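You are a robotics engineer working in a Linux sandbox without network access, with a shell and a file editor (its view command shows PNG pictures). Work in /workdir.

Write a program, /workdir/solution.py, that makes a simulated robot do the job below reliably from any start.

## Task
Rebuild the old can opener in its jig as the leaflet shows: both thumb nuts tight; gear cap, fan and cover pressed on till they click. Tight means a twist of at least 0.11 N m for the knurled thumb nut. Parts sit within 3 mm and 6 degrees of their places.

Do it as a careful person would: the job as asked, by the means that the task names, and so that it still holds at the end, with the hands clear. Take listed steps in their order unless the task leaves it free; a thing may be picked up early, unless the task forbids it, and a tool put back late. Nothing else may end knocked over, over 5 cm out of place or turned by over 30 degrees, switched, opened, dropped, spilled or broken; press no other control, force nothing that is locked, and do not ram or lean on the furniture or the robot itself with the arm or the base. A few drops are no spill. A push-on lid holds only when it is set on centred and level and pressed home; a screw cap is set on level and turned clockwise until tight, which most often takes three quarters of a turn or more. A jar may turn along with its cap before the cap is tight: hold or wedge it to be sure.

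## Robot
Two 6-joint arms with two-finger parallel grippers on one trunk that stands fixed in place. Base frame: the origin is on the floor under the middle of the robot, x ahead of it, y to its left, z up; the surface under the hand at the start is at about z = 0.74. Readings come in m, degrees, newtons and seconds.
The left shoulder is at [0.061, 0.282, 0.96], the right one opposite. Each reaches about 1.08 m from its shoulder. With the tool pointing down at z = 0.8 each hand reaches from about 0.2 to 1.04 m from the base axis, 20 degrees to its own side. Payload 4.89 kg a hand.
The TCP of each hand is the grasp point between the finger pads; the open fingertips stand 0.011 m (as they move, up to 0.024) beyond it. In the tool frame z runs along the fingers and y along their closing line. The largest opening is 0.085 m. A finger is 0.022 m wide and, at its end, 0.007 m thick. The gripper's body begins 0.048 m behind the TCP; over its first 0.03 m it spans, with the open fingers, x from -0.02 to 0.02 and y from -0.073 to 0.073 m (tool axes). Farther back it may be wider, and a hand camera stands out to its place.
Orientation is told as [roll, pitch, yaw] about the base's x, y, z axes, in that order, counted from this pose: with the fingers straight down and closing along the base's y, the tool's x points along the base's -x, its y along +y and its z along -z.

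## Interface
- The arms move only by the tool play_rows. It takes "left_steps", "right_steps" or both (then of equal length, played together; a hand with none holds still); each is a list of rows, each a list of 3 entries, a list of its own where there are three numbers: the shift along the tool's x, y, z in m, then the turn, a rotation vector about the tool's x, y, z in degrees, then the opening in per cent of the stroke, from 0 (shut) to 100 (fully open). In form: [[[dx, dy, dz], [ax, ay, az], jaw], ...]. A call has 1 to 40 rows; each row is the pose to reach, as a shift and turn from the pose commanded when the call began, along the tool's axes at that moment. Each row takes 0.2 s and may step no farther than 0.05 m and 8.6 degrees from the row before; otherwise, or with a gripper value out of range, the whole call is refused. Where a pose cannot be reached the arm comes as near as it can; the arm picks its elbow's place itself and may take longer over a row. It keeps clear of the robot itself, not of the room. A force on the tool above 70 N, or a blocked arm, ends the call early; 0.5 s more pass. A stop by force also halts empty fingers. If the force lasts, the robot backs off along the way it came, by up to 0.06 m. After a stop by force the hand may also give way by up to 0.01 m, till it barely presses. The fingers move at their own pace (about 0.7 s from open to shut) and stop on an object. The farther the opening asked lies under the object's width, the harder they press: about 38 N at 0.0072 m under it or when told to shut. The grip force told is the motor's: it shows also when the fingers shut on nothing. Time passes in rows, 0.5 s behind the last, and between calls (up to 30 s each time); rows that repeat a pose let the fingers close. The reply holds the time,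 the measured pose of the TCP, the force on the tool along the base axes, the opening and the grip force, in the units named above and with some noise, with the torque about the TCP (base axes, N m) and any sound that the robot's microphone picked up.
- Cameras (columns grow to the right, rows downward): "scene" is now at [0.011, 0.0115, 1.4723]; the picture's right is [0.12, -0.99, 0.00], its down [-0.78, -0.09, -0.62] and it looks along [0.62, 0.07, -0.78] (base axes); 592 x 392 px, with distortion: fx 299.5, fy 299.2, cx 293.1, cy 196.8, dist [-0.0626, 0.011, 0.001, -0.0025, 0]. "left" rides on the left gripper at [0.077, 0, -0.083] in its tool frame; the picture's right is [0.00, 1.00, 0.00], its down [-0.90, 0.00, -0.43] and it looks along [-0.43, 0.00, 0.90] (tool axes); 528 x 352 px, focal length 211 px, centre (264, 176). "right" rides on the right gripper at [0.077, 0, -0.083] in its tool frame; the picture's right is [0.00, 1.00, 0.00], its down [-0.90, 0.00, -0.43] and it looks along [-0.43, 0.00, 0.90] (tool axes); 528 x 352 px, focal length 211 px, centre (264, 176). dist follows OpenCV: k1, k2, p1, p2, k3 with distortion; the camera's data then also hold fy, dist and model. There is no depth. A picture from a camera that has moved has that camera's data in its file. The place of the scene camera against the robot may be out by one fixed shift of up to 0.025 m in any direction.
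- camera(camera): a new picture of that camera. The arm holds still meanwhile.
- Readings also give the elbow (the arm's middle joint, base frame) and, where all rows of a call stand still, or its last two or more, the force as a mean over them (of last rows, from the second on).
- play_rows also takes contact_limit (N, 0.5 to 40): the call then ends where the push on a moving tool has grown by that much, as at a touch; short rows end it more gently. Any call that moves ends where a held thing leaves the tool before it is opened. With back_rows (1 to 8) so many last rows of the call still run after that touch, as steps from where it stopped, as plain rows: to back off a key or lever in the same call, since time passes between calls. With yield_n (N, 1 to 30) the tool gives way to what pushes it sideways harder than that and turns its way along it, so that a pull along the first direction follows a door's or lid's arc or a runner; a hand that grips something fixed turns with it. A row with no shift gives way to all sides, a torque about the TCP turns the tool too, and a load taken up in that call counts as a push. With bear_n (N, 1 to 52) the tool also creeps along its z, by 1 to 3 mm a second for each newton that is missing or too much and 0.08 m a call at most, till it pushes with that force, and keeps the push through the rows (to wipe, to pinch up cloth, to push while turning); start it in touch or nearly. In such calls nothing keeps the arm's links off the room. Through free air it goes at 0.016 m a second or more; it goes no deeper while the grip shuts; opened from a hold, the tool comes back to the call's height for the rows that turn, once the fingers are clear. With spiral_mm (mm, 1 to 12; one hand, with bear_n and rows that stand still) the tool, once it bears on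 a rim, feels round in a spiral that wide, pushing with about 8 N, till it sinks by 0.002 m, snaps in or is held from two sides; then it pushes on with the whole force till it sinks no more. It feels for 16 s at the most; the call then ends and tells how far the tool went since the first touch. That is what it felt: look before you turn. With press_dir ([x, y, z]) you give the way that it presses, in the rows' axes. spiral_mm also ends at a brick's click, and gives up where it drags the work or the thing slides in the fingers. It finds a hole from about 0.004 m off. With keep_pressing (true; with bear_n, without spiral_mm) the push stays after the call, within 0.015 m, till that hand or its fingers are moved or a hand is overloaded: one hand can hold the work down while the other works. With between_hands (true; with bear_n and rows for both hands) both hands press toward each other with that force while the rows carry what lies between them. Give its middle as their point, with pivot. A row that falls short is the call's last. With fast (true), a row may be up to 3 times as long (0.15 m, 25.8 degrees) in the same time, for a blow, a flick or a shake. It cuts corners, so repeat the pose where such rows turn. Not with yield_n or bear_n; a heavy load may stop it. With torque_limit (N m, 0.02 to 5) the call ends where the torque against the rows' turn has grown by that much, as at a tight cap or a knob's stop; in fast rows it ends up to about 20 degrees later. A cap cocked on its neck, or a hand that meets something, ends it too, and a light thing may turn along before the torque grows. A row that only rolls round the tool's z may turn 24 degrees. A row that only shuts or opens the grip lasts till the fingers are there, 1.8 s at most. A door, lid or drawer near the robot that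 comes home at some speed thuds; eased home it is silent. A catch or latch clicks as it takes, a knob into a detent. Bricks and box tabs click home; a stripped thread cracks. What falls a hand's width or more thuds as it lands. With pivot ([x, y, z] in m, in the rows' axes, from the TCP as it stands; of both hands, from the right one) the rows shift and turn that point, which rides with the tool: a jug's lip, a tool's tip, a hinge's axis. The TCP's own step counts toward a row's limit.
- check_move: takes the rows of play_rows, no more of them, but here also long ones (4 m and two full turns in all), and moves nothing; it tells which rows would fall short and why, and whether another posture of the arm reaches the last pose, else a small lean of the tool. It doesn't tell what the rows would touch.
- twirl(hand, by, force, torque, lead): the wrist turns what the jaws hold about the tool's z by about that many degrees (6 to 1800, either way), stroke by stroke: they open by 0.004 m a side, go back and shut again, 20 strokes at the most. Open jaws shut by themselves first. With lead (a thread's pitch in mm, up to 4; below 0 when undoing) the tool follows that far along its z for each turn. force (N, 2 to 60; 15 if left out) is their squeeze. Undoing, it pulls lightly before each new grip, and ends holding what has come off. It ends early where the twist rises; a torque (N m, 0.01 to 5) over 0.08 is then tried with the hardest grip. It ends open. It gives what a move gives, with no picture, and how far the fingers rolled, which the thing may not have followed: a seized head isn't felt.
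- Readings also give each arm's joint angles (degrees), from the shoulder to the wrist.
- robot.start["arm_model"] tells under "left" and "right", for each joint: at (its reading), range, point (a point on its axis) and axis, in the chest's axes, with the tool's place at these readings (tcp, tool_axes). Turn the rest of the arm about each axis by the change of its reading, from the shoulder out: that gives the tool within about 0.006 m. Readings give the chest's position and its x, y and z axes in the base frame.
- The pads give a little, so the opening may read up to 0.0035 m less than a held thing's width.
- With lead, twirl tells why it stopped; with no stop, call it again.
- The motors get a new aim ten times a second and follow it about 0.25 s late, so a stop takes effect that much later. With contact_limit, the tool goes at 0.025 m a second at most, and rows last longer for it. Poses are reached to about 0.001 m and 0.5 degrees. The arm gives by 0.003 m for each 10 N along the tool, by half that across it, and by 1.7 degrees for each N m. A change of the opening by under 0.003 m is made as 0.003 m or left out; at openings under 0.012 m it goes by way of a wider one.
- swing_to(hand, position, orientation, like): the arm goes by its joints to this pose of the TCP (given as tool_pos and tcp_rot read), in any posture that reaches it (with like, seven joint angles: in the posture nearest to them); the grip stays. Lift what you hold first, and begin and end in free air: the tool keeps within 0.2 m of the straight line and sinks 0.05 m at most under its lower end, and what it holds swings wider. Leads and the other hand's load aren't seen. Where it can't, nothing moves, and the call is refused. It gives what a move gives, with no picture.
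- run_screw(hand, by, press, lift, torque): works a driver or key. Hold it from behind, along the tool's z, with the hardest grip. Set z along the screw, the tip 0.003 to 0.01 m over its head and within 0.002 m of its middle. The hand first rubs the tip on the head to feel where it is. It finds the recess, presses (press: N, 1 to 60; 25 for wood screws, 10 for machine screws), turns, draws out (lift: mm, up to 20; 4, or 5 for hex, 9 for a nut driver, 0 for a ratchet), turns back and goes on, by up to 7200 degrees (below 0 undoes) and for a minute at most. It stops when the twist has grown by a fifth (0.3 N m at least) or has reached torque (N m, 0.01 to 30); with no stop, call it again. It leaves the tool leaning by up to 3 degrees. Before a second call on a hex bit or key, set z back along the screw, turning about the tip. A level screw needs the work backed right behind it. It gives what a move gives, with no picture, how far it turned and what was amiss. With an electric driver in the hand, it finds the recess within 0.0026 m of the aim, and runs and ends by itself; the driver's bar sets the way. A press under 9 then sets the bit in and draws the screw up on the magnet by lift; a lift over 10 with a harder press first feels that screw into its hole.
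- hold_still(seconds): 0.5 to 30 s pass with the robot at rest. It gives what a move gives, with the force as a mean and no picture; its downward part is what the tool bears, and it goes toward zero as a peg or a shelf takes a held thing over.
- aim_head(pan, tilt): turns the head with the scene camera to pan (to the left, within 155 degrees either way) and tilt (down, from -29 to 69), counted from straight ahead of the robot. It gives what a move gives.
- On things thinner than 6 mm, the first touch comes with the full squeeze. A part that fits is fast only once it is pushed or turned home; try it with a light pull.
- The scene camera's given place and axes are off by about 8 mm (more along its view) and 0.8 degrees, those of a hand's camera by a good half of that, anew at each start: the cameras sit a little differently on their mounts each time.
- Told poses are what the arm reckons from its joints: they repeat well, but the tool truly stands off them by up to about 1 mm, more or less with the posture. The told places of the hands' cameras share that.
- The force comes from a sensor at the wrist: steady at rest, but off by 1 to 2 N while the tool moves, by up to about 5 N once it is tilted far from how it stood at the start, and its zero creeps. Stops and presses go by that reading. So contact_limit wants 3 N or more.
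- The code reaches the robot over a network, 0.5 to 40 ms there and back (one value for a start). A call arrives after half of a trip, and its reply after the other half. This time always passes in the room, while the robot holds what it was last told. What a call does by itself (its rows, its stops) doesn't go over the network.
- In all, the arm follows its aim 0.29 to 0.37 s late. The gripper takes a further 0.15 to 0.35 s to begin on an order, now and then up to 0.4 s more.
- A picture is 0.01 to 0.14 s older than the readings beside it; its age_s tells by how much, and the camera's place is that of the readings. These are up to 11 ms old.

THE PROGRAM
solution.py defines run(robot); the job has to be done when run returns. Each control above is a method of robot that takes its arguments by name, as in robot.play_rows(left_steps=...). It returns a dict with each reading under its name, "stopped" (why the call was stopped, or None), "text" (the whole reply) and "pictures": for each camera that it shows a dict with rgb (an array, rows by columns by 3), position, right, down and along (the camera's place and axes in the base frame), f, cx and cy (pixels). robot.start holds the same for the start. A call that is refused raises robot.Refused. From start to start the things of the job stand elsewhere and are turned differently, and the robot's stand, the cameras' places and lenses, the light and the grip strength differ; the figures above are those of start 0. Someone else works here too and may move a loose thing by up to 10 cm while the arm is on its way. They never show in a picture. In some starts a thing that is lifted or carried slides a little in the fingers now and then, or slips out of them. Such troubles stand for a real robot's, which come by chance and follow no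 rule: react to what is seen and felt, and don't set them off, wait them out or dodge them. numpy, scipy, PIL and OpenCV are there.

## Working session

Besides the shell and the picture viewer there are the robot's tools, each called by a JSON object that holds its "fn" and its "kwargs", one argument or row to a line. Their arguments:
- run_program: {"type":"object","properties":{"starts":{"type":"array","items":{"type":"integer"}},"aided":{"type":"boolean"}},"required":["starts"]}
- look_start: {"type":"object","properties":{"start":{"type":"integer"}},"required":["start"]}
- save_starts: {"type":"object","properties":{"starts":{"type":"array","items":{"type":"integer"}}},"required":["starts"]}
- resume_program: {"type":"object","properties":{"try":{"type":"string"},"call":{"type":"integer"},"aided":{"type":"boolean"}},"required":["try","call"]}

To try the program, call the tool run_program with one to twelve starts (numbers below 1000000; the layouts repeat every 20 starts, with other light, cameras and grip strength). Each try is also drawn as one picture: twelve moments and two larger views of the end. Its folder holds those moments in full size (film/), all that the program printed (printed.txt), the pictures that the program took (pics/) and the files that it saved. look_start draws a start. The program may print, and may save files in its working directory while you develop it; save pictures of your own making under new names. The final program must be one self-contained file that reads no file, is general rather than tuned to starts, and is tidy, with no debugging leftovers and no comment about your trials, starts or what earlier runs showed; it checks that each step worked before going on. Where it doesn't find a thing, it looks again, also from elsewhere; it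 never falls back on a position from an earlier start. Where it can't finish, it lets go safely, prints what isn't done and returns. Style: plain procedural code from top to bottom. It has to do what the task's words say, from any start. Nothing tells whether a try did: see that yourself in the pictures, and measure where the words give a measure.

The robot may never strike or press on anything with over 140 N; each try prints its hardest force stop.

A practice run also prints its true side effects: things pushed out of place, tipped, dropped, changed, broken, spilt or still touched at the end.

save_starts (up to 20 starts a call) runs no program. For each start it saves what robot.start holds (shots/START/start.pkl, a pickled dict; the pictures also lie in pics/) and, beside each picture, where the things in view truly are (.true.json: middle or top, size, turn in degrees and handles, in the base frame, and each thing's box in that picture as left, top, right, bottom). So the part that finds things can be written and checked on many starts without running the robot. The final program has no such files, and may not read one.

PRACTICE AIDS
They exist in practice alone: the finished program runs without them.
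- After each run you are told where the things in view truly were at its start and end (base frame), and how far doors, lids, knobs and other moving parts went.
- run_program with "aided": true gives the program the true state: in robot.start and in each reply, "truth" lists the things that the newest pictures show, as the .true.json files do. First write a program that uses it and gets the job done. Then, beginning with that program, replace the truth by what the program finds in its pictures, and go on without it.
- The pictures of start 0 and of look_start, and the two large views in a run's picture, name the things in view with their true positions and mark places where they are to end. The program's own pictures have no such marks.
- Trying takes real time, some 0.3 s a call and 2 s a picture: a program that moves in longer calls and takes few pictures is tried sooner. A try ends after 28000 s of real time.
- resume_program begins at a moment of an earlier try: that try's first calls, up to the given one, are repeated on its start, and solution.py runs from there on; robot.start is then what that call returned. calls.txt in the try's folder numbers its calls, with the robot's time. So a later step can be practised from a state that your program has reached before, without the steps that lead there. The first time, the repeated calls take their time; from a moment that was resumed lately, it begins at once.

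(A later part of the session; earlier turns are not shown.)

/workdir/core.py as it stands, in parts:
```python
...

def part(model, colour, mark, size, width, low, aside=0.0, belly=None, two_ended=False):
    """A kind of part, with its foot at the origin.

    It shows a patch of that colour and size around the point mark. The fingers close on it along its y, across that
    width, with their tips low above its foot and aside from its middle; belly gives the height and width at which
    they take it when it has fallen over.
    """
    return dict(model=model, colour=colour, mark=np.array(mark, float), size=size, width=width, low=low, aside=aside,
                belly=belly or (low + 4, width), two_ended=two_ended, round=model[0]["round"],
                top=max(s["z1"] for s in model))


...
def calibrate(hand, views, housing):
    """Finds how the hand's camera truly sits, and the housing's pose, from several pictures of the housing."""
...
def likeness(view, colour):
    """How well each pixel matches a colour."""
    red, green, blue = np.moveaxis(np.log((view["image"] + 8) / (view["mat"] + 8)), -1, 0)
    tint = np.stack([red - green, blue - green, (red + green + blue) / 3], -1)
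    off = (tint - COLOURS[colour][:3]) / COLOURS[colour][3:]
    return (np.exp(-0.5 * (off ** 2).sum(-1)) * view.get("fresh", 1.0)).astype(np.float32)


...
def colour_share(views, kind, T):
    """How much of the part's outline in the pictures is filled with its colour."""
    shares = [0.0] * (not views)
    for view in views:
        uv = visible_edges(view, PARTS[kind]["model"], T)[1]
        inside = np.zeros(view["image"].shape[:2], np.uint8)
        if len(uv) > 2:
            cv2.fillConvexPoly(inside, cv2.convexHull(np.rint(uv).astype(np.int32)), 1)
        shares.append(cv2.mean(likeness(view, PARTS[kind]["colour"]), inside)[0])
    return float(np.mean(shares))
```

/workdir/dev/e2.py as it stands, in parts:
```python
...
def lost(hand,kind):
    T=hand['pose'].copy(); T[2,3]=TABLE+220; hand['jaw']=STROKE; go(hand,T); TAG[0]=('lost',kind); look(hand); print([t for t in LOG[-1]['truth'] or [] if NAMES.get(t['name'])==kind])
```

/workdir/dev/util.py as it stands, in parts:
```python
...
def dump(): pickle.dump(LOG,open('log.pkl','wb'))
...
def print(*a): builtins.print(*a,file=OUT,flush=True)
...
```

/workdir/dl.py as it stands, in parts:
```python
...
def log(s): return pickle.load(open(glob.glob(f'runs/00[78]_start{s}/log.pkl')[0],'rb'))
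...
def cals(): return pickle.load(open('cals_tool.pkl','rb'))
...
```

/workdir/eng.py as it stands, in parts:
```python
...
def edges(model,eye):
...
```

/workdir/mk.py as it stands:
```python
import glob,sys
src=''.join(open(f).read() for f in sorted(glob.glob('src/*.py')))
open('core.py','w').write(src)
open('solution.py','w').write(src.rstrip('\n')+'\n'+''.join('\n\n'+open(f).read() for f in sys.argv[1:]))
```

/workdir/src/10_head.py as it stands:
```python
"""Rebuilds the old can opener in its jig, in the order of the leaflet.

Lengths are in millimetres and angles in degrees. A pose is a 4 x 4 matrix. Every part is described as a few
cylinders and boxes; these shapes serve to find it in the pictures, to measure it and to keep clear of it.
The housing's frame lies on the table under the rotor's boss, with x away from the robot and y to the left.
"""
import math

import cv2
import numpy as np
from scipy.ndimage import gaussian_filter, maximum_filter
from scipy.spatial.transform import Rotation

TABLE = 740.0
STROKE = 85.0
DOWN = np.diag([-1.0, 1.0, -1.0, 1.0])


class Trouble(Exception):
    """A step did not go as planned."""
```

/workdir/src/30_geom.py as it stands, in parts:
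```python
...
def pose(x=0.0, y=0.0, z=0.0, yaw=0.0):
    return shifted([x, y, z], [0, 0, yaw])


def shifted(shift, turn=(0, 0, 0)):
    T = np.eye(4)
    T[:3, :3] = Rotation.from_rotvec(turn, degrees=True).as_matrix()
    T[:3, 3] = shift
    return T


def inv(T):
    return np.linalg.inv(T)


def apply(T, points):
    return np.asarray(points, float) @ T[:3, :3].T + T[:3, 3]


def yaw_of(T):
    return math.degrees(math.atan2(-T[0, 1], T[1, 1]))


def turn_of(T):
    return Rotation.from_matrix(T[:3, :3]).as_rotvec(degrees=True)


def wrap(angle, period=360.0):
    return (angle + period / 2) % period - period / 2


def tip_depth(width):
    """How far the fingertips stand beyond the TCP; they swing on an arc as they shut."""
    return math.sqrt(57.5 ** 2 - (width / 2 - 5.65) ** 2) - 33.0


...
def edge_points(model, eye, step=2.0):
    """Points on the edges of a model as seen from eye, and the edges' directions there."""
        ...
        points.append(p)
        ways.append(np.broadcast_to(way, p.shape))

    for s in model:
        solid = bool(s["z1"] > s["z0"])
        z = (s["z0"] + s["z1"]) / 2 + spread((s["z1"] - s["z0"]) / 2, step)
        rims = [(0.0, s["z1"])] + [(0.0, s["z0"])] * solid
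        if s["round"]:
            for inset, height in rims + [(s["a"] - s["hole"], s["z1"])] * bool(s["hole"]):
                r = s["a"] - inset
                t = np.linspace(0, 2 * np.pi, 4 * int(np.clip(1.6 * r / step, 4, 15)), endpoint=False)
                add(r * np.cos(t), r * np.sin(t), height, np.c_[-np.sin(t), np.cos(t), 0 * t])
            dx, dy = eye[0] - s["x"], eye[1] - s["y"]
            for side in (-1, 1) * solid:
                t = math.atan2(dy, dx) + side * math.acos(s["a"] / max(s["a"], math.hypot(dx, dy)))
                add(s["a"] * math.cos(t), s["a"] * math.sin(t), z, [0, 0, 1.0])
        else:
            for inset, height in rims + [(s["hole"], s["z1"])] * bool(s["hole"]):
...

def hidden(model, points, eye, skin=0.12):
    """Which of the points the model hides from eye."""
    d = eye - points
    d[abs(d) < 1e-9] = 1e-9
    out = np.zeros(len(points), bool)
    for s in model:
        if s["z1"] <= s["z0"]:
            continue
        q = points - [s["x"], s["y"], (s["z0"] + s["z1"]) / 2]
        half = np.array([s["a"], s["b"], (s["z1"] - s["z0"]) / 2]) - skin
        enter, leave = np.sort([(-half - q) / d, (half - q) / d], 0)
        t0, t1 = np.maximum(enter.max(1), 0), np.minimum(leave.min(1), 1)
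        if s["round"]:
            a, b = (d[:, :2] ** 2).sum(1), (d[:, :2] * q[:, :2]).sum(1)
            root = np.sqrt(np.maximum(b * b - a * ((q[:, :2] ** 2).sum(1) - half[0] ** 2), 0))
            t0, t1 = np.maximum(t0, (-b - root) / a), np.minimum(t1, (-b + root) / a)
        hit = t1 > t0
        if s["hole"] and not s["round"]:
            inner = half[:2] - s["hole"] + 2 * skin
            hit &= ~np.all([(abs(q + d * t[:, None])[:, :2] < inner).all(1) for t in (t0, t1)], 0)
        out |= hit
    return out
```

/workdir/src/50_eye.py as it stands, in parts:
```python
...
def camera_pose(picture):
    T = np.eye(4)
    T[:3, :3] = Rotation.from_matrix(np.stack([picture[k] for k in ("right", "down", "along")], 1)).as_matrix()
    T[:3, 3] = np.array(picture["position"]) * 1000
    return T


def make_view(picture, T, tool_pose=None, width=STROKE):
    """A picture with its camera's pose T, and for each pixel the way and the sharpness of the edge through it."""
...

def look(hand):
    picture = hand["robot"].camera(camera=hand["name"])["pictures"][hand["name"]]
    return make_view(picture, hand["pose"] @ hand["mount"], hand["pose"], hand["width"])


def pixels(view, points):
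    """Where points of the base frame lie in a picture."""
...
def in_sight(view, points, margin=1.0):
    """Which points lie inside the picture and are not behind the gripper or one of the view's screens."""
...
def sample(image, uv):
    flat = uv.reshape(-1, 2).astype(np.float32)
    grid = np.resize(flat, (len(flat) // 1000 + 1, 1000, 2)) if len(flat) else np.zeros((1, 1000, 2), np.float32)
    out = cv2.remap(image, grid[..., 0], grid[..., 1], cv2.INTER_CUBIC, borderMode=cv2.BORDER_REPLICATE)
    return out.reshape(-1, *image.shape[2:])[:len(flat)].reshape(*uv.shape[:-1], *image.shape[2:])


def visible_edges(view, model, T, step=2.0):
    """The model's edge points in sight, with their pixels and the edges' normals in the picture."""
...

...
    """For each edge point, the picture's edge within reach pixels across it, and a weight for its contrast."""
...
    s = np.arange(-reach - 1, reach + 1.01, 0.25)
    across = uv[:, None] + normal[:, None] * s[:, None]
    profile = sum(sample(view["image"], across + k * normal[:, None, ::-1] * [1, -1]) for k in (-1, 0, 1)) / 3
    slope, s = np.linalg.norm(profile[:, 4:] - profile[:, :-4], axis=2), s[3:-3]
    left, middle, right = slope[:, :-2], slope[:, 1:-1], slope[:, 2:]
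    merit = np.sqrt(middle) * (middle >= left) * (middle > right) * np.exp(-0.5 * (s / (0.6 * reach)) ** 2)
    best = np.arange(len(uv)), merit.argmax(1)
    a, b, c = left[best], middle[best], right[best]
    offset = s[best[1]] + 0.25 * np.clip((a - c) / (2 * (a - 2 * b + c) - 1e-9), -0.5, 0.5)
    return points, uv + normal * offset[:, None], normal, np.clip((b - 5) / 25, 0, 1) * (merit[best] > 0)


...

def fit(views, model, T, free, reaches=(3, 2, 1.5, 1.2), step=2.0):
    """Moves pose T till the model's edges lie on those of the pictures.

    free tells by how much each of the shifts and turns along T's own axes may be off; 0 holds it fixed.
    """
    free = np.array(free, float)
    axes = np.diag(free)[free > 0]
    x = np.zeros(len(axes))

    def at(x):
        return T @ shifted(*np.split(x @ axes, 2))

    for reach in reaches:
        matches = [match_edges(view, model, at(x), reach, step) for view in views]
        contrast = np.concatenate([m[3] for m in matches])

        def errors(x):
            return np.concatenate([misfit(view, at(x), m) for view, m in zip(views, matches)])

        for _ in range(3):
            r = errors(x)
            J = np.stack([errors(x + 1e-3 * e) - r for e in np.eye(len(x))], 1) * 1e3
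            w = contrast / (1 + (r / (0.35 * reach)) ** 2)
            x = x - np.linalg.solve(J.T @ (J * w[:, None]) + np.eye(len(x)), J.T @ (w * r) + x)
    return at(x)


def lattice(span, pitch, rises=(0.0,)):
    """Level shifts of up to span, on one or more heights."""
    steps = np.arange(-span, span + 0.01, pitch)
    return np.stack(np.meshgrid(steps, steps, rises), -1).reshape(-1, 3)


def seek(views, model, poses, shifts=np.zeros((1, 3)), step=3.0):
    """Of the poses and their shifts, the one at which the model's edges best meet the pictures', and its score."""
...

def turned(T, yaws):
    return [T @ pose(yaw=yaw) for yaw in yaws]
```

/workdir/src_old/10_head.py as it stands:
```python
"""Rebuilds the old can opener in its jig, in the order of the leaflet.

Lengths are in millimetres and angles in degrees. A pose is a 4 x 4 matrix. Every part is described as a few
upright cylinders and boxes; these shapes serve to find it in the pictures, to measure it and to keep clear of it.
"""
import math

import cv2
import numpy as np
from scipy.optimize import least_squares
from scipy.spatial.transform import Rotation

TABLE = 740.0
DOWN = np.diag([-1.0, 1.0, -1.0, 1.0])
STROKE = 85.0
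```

View /workdir/v/a.png

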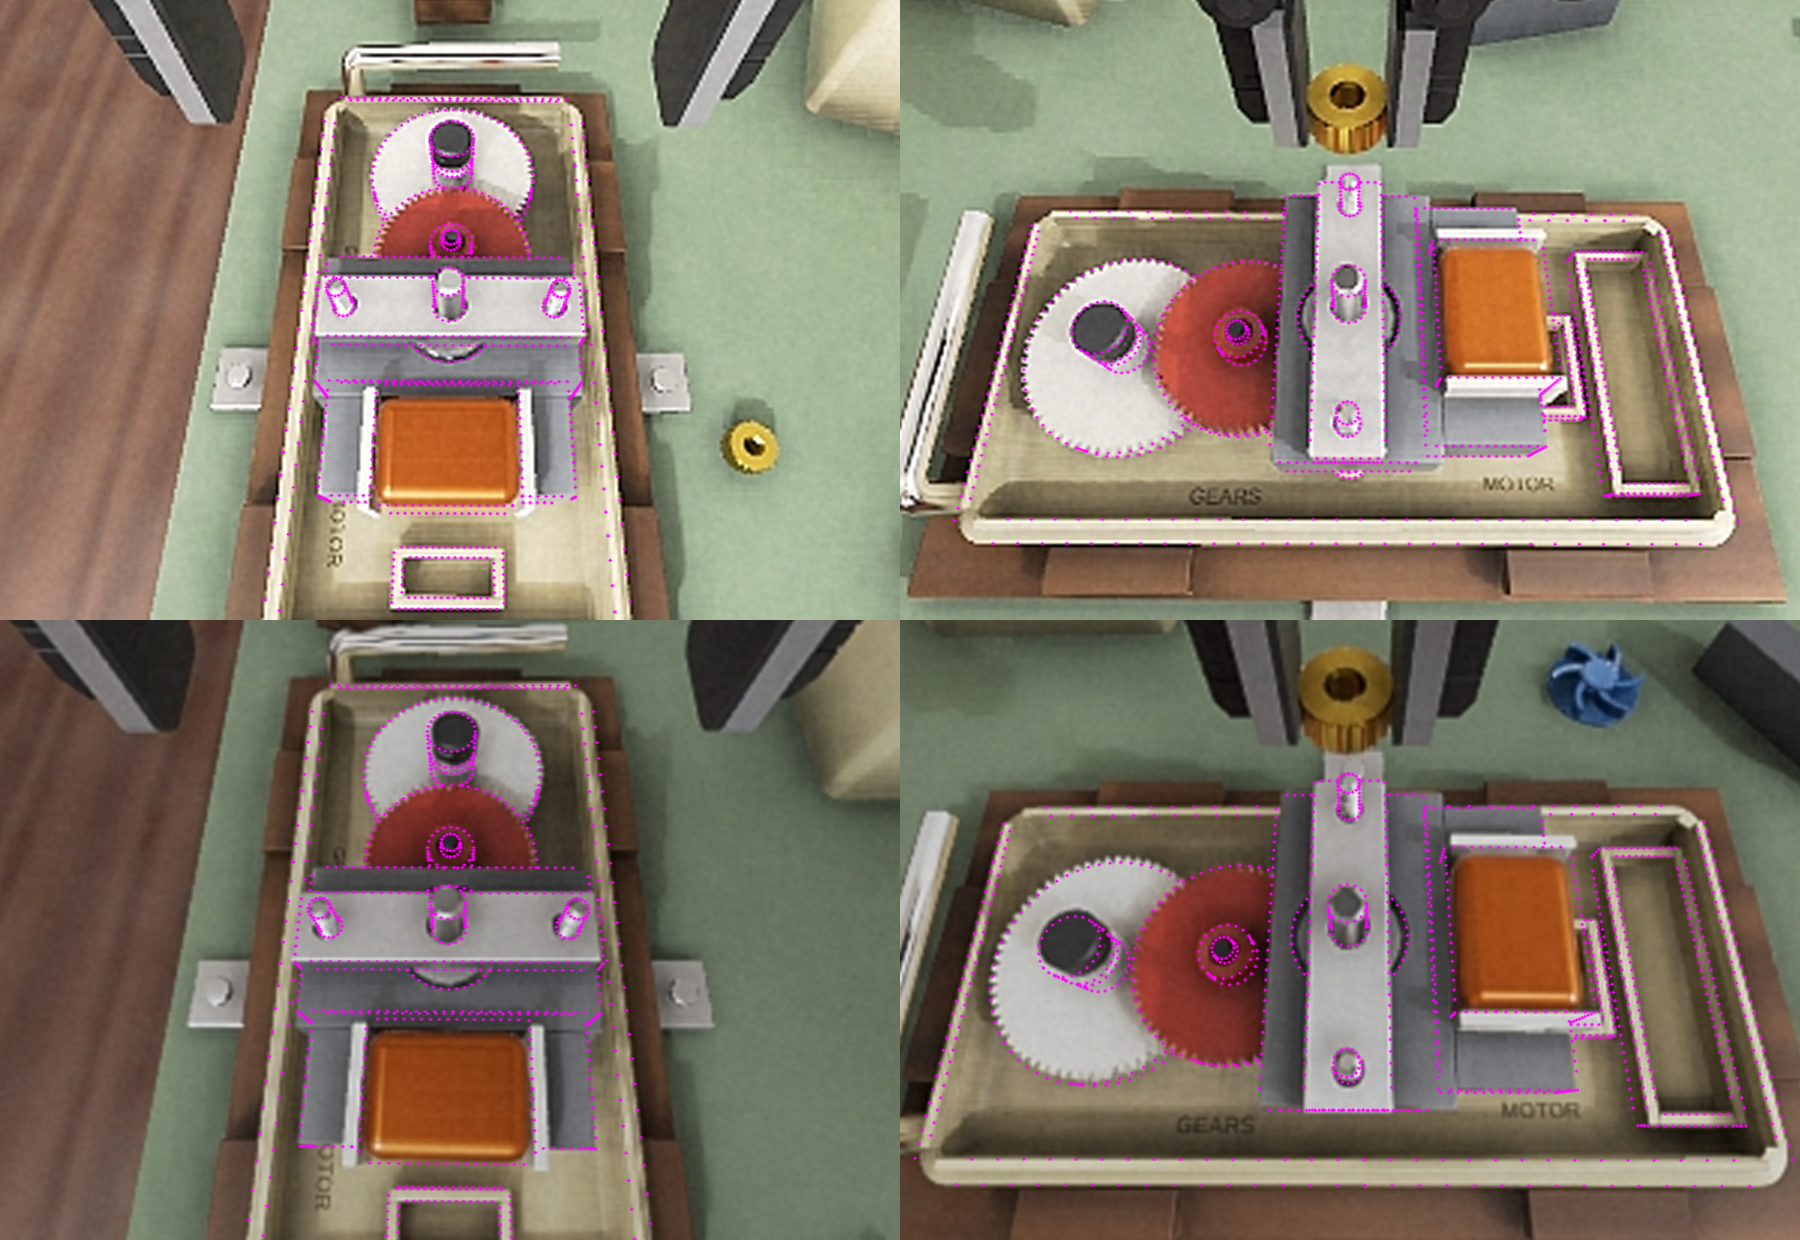

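```bash
cd /workdir; cat > src/20_shapes.py <<'E'
# ---------------------------------------------------------------- the kit and the bench

def cyl(r, z0, z1, x=0.0, y=0.0, bore=0.0):
    return dict(round=True, x=x, y=y, a=r, b=r, z0=z0, z1=z1, hole=bore)


def box(a, b, z0, z1, x=0.0, y=0.0, wall=0.0):
    """A box of half sizes a and b; with a wall it is an open frame."""
    return dict(round=False, x=x, y=y, a=a, b=b, z0=z0, z1=z1, hole=wall)


def part(model, colour, mark, size, width, low, aside=0.0, belly=None, two_ended=False):
    """A kind of part, with its foot at the origin.

    It shows a patch of that colour and size around the point mark. The fingers close on it along its y, across that
    width, with their tips low above its foot and aside from its middle. If it has fallen over they take it by its
    belly, given as a height and a width. A two-ended part may go in either way up.
    """
    return dict(model=model, colour=colour, mark=np.array(mark, float), size=size, width=width, low=low, aside=aside,
                belly=belly or (low + 4, width), two_ended=two_ended, round=model[0]["round"])


def step(kind, x, y, entry, seat, rest=None, yaw=0, finish=None):
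    """Where a part goes, with the heights of its foot as it meets its place, when home and where the hand leaves it."""
    return dict(kind=kind, x=x, y=y, yaw=yaw, entry=entry, seat=seat, rest=rest or seat, finish=finish)


PARTS = {
    "cover": part([box(117, 56, 0, 78), box(38, 13.1, 92, 94.3)]
                  + [box(1.65, 31.7, 78, 78, x=side * x) for side in (-1, 1) for x in range(60, 101, 10)],
                  "cream", (0, 0, 78), 100, width=26, low=80),
    "holder": part([box(75.5, 20, 0, 20), cyl(4.3, 20, 20, x=48), cyl(3.9, 20, 47.7, x=-52), cyl(2.85, 20, 49.6, x=-4)],
                   "wood", (0, 0, 20), 50, width=40, low=2),
    "stator": part([box(21.7, 38, 0, 20, x=2.2), box(13.2, 34, 0, 20, x=37.1), box(15, 19, 0, 29.5, x=38),
                    cyl(14, 20, 20), cyl(3, 20, 20, y=30), cyl(3, 20, 20, y=-30)],
                   "copper", (38, 0, 29), 16, width=76, low=3, aside=8),
    "gear": part([cyl(31.7, 0, 8.4), cyl(7.5, 8.4, 17.8, bore=4)],
                 "white", (0, 0, 9), 30, width=15.5, low=9.7, belly=(4.2, 62)),
    "idler": part([cyl(27.4, 12, 17.2), cyl(7.1, 17.2, 26, bore=3.1), cyl(7.5, 0, 12)],
                  "red", (0, 0, 17), 27, width=14.5, low=18.3, belly=(14.6, 54)),
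    "weight": part([box(10, 38, 0, 32)], "grey", (0, 0, 28), 26, width=76, low=20, belly=(16, 76), two_ended=True),
    "bridge": part([box(9, 38, 0, 8), cyl(4.5, 8, 8), cyl(3.05, 8, 8, y=30), cyl(3.05, 8, 8, y=-30)],
                   "white", (0, 0, 8), 26, width=76, low=1.5, two_ended=True),
    "fan": part([cyl(18.85, 0, 1.6), cyl(7, 11, 12)], "blue", (0, 0, 7), 18, width=38, low=1.5),
    "rotor": part([cyl(12.9, 38.8, 57), cyl(4, 57, 84), cyl(6.7, 18.6, 38.8), cyl(4, 0, 18.6)],
                  "white", (0, 0, 55), 13, width=8, low=60, belly=(48, 26)),
    "switch": part([box(5, 14, 0, 20), box(2, 3, 20, 23)], "black", (0, 0, 16), 11, width=28, low=12, aside=7),
    "bush": part([cyl(9, 7.3, 15, bore=4.3), cyl(5.8, 0, 7.3, bore=4.3)], "bronze", (0, 0, 13), 9, width=18, low=8.5),
    "nut": part([cyl(8.7, 0, 10, bore=2.9)], "brass", (0, 0, 8), 9, width=18, low=3, belly=(5, 18), two_ended=True),
    "spacer": part([cyl(6, 0, 20, bore=2.8)], "brass", (0, 0, 16), 7, width=12, low=11, two_ended=True),
    "cap": part([cyl(7.8, 0, 9.7), cyl(3.9, 0, 0)], "black", (0, 0, 8), 8, width=16, low=2),
    "shaft": part([cyl(3.9, 0, 43.7)], "steel", (0, 0, 25), 8, width=8, low=24, two_ended=True),
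    "pin": part([cyl(2.85, 0, 45.6)], "black", (0, 0, 25), 8, width=6, low=24, two_ended=True)}
SLENDER = ("shaft", "pin", "rotor")

STEPS = [
    step("bush", 0, 72, 24.2, 17), step("bush", 0, 0, 24.2, 17),
    step("shaft", 0, 72, 32, 16), step("pin", 0, 33, 31.7, 16),
    step("gear", 0, 72, 61, 32),
    step("cap", 0, 72, 61, 54, 55.3, finish="press"), step("idler", 0, 33, 63, 31.7),
    step("rotor", 0, 0, 32, 16),
    step("spacer", 30, 0, 96, 34, 44), step("spacer", -30, 0, 96, 34, 44),
    step("stator", 0, 0, 100, 54, yaw=-90),
    step("bridge", 0, 0, 100, 74, yaw=-90),
    step("nut", 30, 0, 96, 82, 86, finish="screw"), step("nut", -30, 0, 96, 82, 86, finish="screw"),
    step("fan", 0, 0, 101, 91, 94, finish="press"),
    step("switch", 0, -70, 24.7, 16, yaw=-90), step("weight", 0, -96.8, 26.8, 16, yaw=-90),
    step("cover", 0, 0, 37, 30, 31.5, yaw=-90, finish="press")]

# Against the green mat, as logarithms: red over green, blue over green and brightness; then how far each may be off.
COLOURS = {
    "cream": (0.11, 0.07, 0.40, 0.06, 0.08, 0.20), "white": (0.10, 0.17, 0.45, 0.07, 0.07, 0.20),
    "steel": (0.10, 0.17, 0.10, 0.07, 0.07, 0.45), "grey": (0.09, 0.20, -0.15, 0.07, 0.07, 0.25),
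    "black": (0.10, 0.17, -0.75, 0.08, 0.09, 0.35), "wood": (0.45, -0.03, -0.35, 0.13, 0.10, 0.35),
    "red": (0.90, 0.00, -0.25, 0.20, 0.15, 0.40), "blue": (-0.30, 0.45, -0.05, 0.20, 0.20, 0.50),
    "copper": (0.55, -0.45, -0.10, 0.18, 0.30, 0.45), "bronze": (0.42, -0.35, -0.15, 0.15, 0.20, 0.50),
    "brass": (0.22, -0.50, -0.10, 0.12, 0.28, 0.50)}

FITTINGS = [
    cyl(10.75, 17, 24.2, y=72, bore=6.2), cyl(10.75, 17, 24.2, bore=6.2), cyl(6.8, 17, 31.7, y=33, bore=3.15),
    cyl(6.5, 17, 35, x=30), cyl(6.5, 17, 35, x=-30), cyl(2.5, 35, 95.7, x=30), cyl(2.5, 35, 95.7, x=-30),
    box(15.9, 2.95, 17, 54.9, y=-39), box(17.65, 8.75, 17, 24.7, y=-70, wall=3.1),
    box(41.7, 13.65, 17, 26.8, y=-96.8, wall=3)]
HOUSING = FITTINGS + [box(49.5, 111.45, 36.8, 36.8), box(55.9, 118.3, 30, 30)]

# What the arms keep clear of, in the housing's frame.
JIG = [box(71, 138, 0, 14), box(56, 118, 0, 17), box(45, 7, 0, 60, y=127), box(94, 12, 0, 6)] + [
    s for side in (-1, 1) for s in (box(3.5, 118, 0, 37, x=side * 53), box(56, 3.5, 0, 37, y=side * 115),
                                    box(7, 92, 0, 28, x=side * 63), box(30, 8, 0, 28, y=side * 127))]
LEAFLET = [box(120, 205, 0, 40 * (k + 1), x=336 + 20.4 * k, y=-162) for k in range(7)]
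TAP_KIT = [cyl(19, 0, 27, x=90, y=-461), cyl(18, 0, 20, x=-58, y=-494), cyl(18, 0, 20, x=10, y=-493),
           box(190, 200, 0, 45, x=85, y=-713), box(190, 200, 0, 120, x=85, y=-780)]
WALLS = [box(900, 50, 0, 900, y=640), box(50, 900, 0, 900, x=490)]


E
python3 - <<'E'
s=open('/workdir/src/30_geom.py').read()
s=s.replace('''def turn_of(T):''','''def lean_of(T):
    """How far a tool is turned about its closing line from straight down; positive lifts its camera."""
    return math.degrees(math.atan2(T[2, 0], -T[2, 2]))


def tool(x, y, z, yaw=0.0, lean=0.0):
    return pose(x, y, z, yaw) @ DOWN @ shifted([0, 0, 0], [0, lean, 0])


def raised(T, by):
    return shifted([0, 0, by]) @ T


def turned(T, yaws):
    """Pose T, turned about the upright through its origin by each of the angles."""
    return [pose(*T[:3, 3], yaw) @ shifted(-T[:3, 3]) @ T for yaw in yaws]


def turn_of(T):''')
s=s.replace('''            for inset, height in rims + [(s["a"] - s["hole"], s["z1"])] * bool(s["hole"]):
''','''            for inset, height in rims + [(s["a"] - s["hole"], height) for _, height in rims if s["hole"]]:
''')
s=s.replace('''def hidden(model''','''def hull(model):
    """Points all over a model's edges."""
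    return edge_points(model, (0, 0, 0), 6.0)[0]


def hidden(model''')
open('/workdir/src/30_geom.py','w').write(s)

s=open('/workdir/src/50_eye.py').read()
s=s[:s.index('def turned(')]
s=s.replace('''def fit(views, model, T, free, reaches=(3, 2, 1.5, 1.2), step=2.0):
    """Moves pose T till the model's edges lie on those of the pictures.

    free tells by how much each of the shifts and turns along T's own axes may be off; 0 holds it fixed.
    """
    free = np.array(free, float)
    axes = np.diag(free)[free > 0]
    x = np.zeros(len(axes))

    def at(x):
        return T @ shifted(*np.split(x @ axes, 2))

    for reach in reaches:
        matches = [match_edges(view, model, at(x), reach, step) for view in views]
''','''def fit(views, model, T, free, reaches=(3, 2, 1.5, 1.2), frame=None):
    """Moves pose T till the model's edges lie on those of the pictures.

    free tells by how much each of the three shifts and turns may be off, where 0 holds it fixed. They are taken along
    the base's axes through T's origin, or in the given frame.
    """
    frame = shifted(T[:3, 3]) if frame is None else frame
    free, local = np.array(free, float), inv(frame) @ T
    axes = np.diag(free)[free > 0]
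    x = np.zeros(len(axes))

    def at(x):
        return frame @ shifted(*np.split(x @ axes, 2)) @ local

    for reach in reaches:
        matches = [match_edges(view, model, at(x), reach) for view in views]
''')
s=s.replace('def match_edges(view, model, T, reach, step=2.0):','def match_edges(view, model, T, reach):').replace('''    points, uv, normal = visible_edges(view, model, T, step)
''','''    points, uv, normal = visible_edges(view, model, T)
''')
s=s.replace('''def look(hand):
    picture = hand["robot"].camera(camera=hand["name"])["pictures"][hand["name"]]
    return make_view(picture, hand["pose"] @ hand["mount"], hand["pose"], hand["width"])
''','''def look(hand):
    picture = hand["robot"].camera(camera=hand["name"])["pictures"][hand["name"]]
    return dict(make_view(picture, hand["pose"] @ hand["mount"], hand["pose"], hand["width"]), mat=hand["mat"])
''')
open('/workdir/src/50_eye.py','w').write(s)
E
cat > src/35_room.py <<'E'
def gripper_points(width):
    """Points on the underside of the gripper and its camera, in the tool frame."""
    tip, inner = tip_depth(width), width / 2
    outline = [(inner, tip, 11), (inner + 7, tip, 11), (inner + 13.5, tip - 6, 11), (inner + 33, tip - 47, 14),
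               (max(inner + 33, 68), -70, 14)]
    points = []
    for a, b in zip(outline, outline[1:]):
        for y, z, half in np.linspace(a, b, 5):
            points += [(x, side * y, z) for x in np.linspace(-half, half, 5) for side in (-1, 1)]
    points += [(x, side * (inner + y), tip - 44) for x in (-20, 20) for y in (0, 7, 14) for side in (-1, 1)]
    points += [(x, y, -48) for x in (-20, 0, 20) for y in range(-30, 31, 15)]
    points += [(x, y, -66) for x in range(-56, 105, 16) for y in range(-32, 33, 16)]
    points += [(x, y, -130) for x in (-60, 0, 60, 104) for y in (-60, 0, 60)]
    return np.array(points, float)


def gap(points, things):
    """For each row of points its least distance from the things, which are taken as solid down to the table."""
    least = np.full(points.shape[:-1], 99.0)
    for thing in things:
        p = apply(inv(thing["T"]), points)
        for s in thing["model"]:
            x, y = abs(p[..., 0] - s["x"]), abs(p[..., 1] - s["y"])
            if s["round"]:
                aside = np.hypot(x, y) - s["a"]
            else:
                x, y = x - s["a"], y - s["b"]
                aside = np.hypot(np.maximum(x, 0), np.maximum(y, 0)) + np.minimum(np.maximum(x, y), 0)
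            above = p[..., 2] - s["z1"]
            outside = np.hypot(np.maximum(aside, 0), np.maximum(above, 0))
            least = np.minimum(least, outside + np.minimum(np.maximum(aside, above), 0))
    return least.min(-1)


def seat_of(bench, task, height=None):
    """The pose of a step's part when it is home, or with its foot at another height."""
    return bench["housing"] @ pose(task["x"], task["y"], height or task["seat"], task["yaw"])


def built_shapes(bench):
    """The shapes of the parts that are in, in the housing's frame."""
    shapes = []
    for task in bench["done"]:
        for s in PARTS[task["kind"]]["model"]:
            x, y, z = apply(pose(task["x"], task["y"], task["seat"], task["yaw"]), [s["x"], s["y"], 0])
            a, b = (s["b"], s["a"]) if task["yaw"] else (s["a"], s["b"])
            shapes.append(dict(s, x=x, y=y, a=a, b=b, z0=s["z0"] + z, z1=s["z1"] + z))
    return shapes


def loose_things(bench, but=None):
    return [thing for thing in bench["things"] if thing["sure"] and thing is not but]


def obstacles(bench, but=None):
    fixed = JIG + FITTINGS + built_shapes(bench) + LEAFLET + TAP_KIT + WALLS
    return [dict(T=bench["housing"], model=fixed)] + loose_things(bench, but)


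def wrist_joints(hand, T):
    """Where the wrist's joints are with the tool at T, or None if that is beyond the arm's reach or roll."""
    centre = T[:3, 3] - 242 * T[:3, 2]
    dx, dy, _ = centre - hand["shoulder"]
    azimuth = math.atan2(dy, dx) + hand["side"] * math.asin(134 / max(134, math.hypot(dx, dy)))
    normal = np.array([-math.sin(azimuth), math.cos(azimuth), 0])
    forward = np.cross(T[:3, 2], normal)
    middle = centre - 100 * forward / np.linalg.norm(forward)
    first = middle + hand["side"] * 127 * normal
    roll = math.degrees(math.atan2(forward @ T[:3, 1], -forward @ T[:3, 0]))
    if 190 < np.linalg.norm(first - hand["shoulder"]) < 800 and first[0] > 170 and abs(roll) < 160:
        return np.array([centre, middle, first])
    return None


def arm_fits(hand, poses, things):
    """For each pose of the tool, whether the arm reaches it and stays off the table and the things."""
    joints = [wrist_joints(hand, T) for T in poses]
    joints = np.array([np.zeros((3, 3)) if j is None else j for j in joints])
    return (joints[..., 2].min(1) > TABLE + 72) & (gap(joints, things) > 68)


E
cat > src/40_arm.py <<'E'
# ---------------------------------------------------------------- moving

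def note(hand, reply):
    """Keeps the readings of a reply."""
    name = hand["name"]
    T = np.eye(4)
    T[:3, :3] = Rotation.from_euler("xyz", reply[name + "_tcp_rot"], degrees=True).as_matrix()
    T[:3, 3] = np.array(reply[name + "_tool_pos"]) * 1000
    hand.update(pose=T @ DOWN, width=reply[name + "_width"] * 1000, twist=reply[name + "_moment"][2],
                stopped=reply["stopped"] or "", clicked=hand["clicked"] or "snap" in str(reply.get("heard")))


def new_hand(robot, name):
    start = robot.start
    shoulder = (np.array(start["chest position"]) + start["arm_model"][name]["point"][0]) * 1000
    hand = dict(robot=robot, name=name, side=1 if name == "left" else -1, shoulder=shoulder, jaw=STROKE, load=None,
                clicked=False, mat=None, first_views=None)
    note(hand, start)
    hand["mount"] = inv(hand["pose"]) @ camera_pose(start["pictures"][name])
    return hand


def play(hand, rows, jaws=None, **options):
    """Plays poses that are given in the tool's present frame."""
    jaws = jaws or [hand["jaw"]] * len(rows)
    steps = [[(T[:3, 3] / 1000).tolist(), turn_of(T).tolist(), jaw / STROKE * 100] for T, jaw in zip(rows, jaws)]
    try:
        note(hand, hand["robot"].play_rows(**{hand["name"] + "_steps": steps}, **options))
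    except hand["robot"].Refused as refusal:
        raise Trouble(f"a move was refused: {refusal}") from refusal
    hand["jaw"] = jaws[-1]
    load = hand["load"]
    if load and ("left the tool" in hand["stopped"] or hand["width"] < load["width"] - 5):
        raise Trouble(f"the {load['kind']} slipped out of the fingers")


def line(A, B, pace, turn_pace=8.0):
    """Even steps from pose A to pose B."""
    turn = turn_of(inv(A) @ B)
    n = max(1, math.ceil(np.linalg.norm(B[:3, 3] - A[:3, 3]) / pace), math.ceil(np.linalg.norm(turn) / turn_pace))
    rows = [A @ shifted([0, 0, 0], turn * k / n) for k in range(1, n + 1)]
    for k, T in enumerate(rows, 1):
        T[:3, 3] += (B[:3, 3] - A[:3, 3]) * k / n
    return rows


def go(hand, *targets, pace=45.0, **options):
    """Goes straight through the target poses and rests at the last."""
    rows = [hand["pose"]]
    for target in targets:
        rows += line(rows[-1], target, pace)
    start, rows = rows[0], rows[1:] + rows[-1:] * 2
    for k in range(0, len(rows), 40):
        play(hand, [inv(start) @ T for T in rows[k:k + 40]], **options)
        if hand["stopped"] and "contact_limit" in options:
            return
        if hand["stopped"]:
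            raise Trouble(f"the {hand['name']} arm was {hand['stopped']}")
        start = rows[min(k + 39, len(rows) - 1)]


def settle(hand, target):
    """Takes out what is left between the tool and the target; the arm only moves by whole millimetres."""
    for _ in range(3):
        miss = target[:3, 3] - hand["pose"][:3, 3]
        if abs(miss[:2]).max() < 0.55 and abs(turn_of(inv(hand["pose"]) @ target)).max() < 0.35:
            return
        go(hand, shifted(np.round(miss) - miss) @ target)


def sink(hand, depth):
    """Lowers the tool by up to depth, slowly at both ends, till it touches something."""
    depths = [0.0]
    while depths[-1] < depth and len(depths) < 40:
        depths.append(min(depth, depths[-1] + (4.0 if 7 < depths[-1] < depth - 11 else 1.2)))
    play(hand, [shifted(-hand["pose"][2, :3] * d) for d in depths[1:] + depths[-1:]], contact_limit=4)


def set_jaw(hand, width):
    hand["jaw"] = float(np.clip(width, 0, STROKE))
    play(hand, [np.eye(4)] * 2)


def hand_points(hand):
    """Points on the gripper and on what it holds, in the tool frame."""
    points, load = gripper_points(min(hand["jaw"], hand["width"])), hand["load"]
    return np.vstack([points, apply(load["held"], hull(load["model"]))]) if load else points


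def aloft(bench, hand, T):
    """The pose over T at which the hand passes above all things, drawn toward the jig as far as the arm needs."""
    T = raised(T, max(0.0, TABLE + CLEARANCE - apply(T, hand_points(hand))[:, 2].min()))
    inward = np.append(bench["housing"][:2, 3] - T[:2, 3], 0)
    poses = [shifted(inward * k) @ T for k in np.linspace(0, 1, 50)]
    return poses[np.argmax(arm_fits(hand, poses, [dict(T=bench["housing"], model=WALLS)]))]


def rise(bench, hand):
    """The way straight up from where the hand is, slow at first."""
    top = aloft(bench, hand, hand["pose"])
    return [raised(hand["pose"], by) for by in (3, 8, 15, 25, 40) if hand["pose"][2, 3] + by < top[2, 3]] + [top, top]


def travel(bench, hand, target):
    """Goes up, across and down to the target. It turns on the way across, away from the leaflet."""
    way, top = rise(bench, hand), aloft(bench, hand, target)
    A, B = (shifted([min(0.0, bench["housing"][0, 3] + 130 - T[0, 3]), 0, 0]) @ T for T in (way[-1], top))
    middle = tool(*(A[:3, 3] + B[:3, 3]) / 2, (yaw_of(A) + yaw_of(B)) / 2, (lean_of(A) + lean_of(B)) / 2)
    go(hand, *way, A, aloft(bench, hand, middle), B, top, *[target] * int(target[2, 3] < top[2, 3]))


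def park(bench, hand):
    target = tool(480, bench["housing"][1, 3] + 330 * hand["side"], TABLE + 280)
    if np.linalg.norm(hand["pose"][:3, 3] - target[:3, 3]) > 20:
        travel(bench, hand, target)


def take_turn(bench, hand):
    """Gets the other hand out of the way."""
    for other in bench["hands"]:
        if other is not hand:
            park(bench, other)


E
sed -i 's/^STROKE = 85.0/STROKE = 85.0\nCLEARANCE = 125.0/' src/10_head.py
cat > src/60_find.py <<'E'
# ---------------------------------------------------------------- finding the parts

def mat_colour(views, housing):
    points = apply(housing, [(x, side * y, 0) for x in range(-90, 200, 10) for y in range(160, 350, 10)
                             for side in (-1, 1)])
    return np.median(np.vstack([sample(v["image"], pixels(v, points[in_sight(v, points)])) for v in views]), 0)


def likeness(view, colour):
    """How well each pixel matches a colour."""
    red, green, blue = np.moveaxis(np.log((view["image"] + 8) / (view["mat"] + 8)), -1, 0)
    tint = np.stack([red - green, blue - green, (red + green + blue) / 3], -1)
    off = (tint - COLOURS[colour][:3]) / COLOURS[colour][3:]
    return np.exp(-0.5 * (off ** 2).sum(-1)).astype(np.float32)


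def change(view, earlier):
    """How much each pixel differs from an earlier picture that was taken from the same place."""
    now, then = np.log(view["image"] + 12), np.log(earlier["image"] + 12)
    now -= np.median((now - then).reshape(-1, 3), 0)
    near = np.ones((3, 3), np.uint8)
    beyond = np.maximum(now - cv2.dilate(then, near), cv2.erode(then, near) - now).max(2)
    return np.clip(beyond / 0.12 - 0.2, 0, 1)


def spots(bench, views, hints, size, heights, count):
    """The places where the hints of several pictures agree best on a patch of that size, at one of the heights."""
    x, y = np.meshgrid(np.arange(-330, 420, 3.0), np.arange(-540, 570, 3.0))
    taken = [dict(T=bench["housing"], model=built_shapes(bench) + LEAFLET + TAP_KIT)] + loose_things(bench)
    found = []
    for height in heights:
        grid = apply(bench["housing"], np.stack([x, y, np.full(x.shape, height)], -1))
        votes, weights = np.zeros(x.shape), np.full(x.shape, 0.2)
        for view, hint in zip(views, hints):
            distance = np.linalg.norm(grid - view["T"][:3, 3], axis=2)
            seen = distance < 520
            seen[seen] = in_sight(view, grid[seen], 3.0)
            weight = (300 / distance[seen]) ** 2
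            votes[seen] += weight * sample(hint, pixels(view, grid[seen]))
            weights[seen] += weight
        votes = (votes / weights) ** 2
        patch = gaussian_filter(votes, 0.18 * size) - gaussian_filter(votes, 0.36 * size)
        peaks = (patch == maximum_filter(patch, 5)) & (patch > 0.0005)
        peaks[peaks] = gap(grid[peaks][:, None], taken) > 1.0
        found += zip(patch[peaks], grid[peaks])
    best = []
    for _, spot in sorted(found, key=lambda f: -f[0]):
        if len(best) < count and all(np.linalg.norm((spot - other)[:2]) > 15 for other in best):
            best.append(spot)
    return best


def colour_share(views, kind, T):
    """How much of the part's outline in the pictures is filled with its colour."""
    shares = []
    for view in views:
        uv = visible_edges(view, PARTS[kind]["model"], T)[1]
        inside = np.zeros(view["image"].shape[:2], np.uint8)
        if len(uv) > 2:
            cv2.fillConvexPoly(inside, cv2.convexHull(np.rint(uv).astype(np.int32)), 1)
        shares.append(cv2.mean(likeness(view, PARTS[kind]["colour"]), inside)[0])
    return float(np.mean(shares))


def new_thing(kind, T, sure=True):
    return dict(kind=kind, model=PARTS[kind]["model"], T=T, sure=sure)


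def core_points(kind, T):
    """Points well inside a part, to tell whether it would run into another."""
    points = hull(PARTS[kind]["model"][:1])
    return apply(T, points.mean(0) + np.vstack([0.6 * (points - points.mean(0)), np.zeros(3)]))


def standing(views, kind, spot):
    """A part that stands on the table with its mark near the spot, and how well it fits the pictures; or None."""
    spec = PARTS[kind]
    size, model = spec["size"], spec["model"]
    views = [v for v in views if in_sight(v, spot[None], 4.0)[0]]
    views = sorted(views, key=lambda v: np.linalg.norm(v["T"][:3, 3] - spot))[:4]
    if len(views) < (2 if size < 60 else 1):
        return None
    yaws = [0] if spec["round"] else np.arange(0, 360 if kind in ("stator", "holder") else 180, min(9, 300 / size))
    poses = [pose(*spot[:2], TABLE, yaw) @ pose(-spec["mark"][0]) for yaw in yaws]
    T = seek(views[:3], model, poses, lattice(3 + 0.6 * size, 1 + size / 40), 2 + size / 10)[0]
    T = seek(views, model, turned(T, [0] if spec["round"] else (-2, 0, 2)), lattice(2 + size / 10, 1.0))[0]
    T = fit(views, model, T, (3, 3, 0, 0, 0, 0 if spec["round"] else 3), (2.5, 1.5))
    score = seek(views, model, [T], step=2.0)[1]
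    return dict(new_thing(kind, T), merit=score + 0.5 * colour_share(views, kind, T)) if score > 0.55 else None


def take_stock(bench, views):
    """Finds the parts on the table, the large ones first. Those that are not seen are noted as unsure."""
    wanted = [task["kind"] for task in STEPS] + ["holder"]
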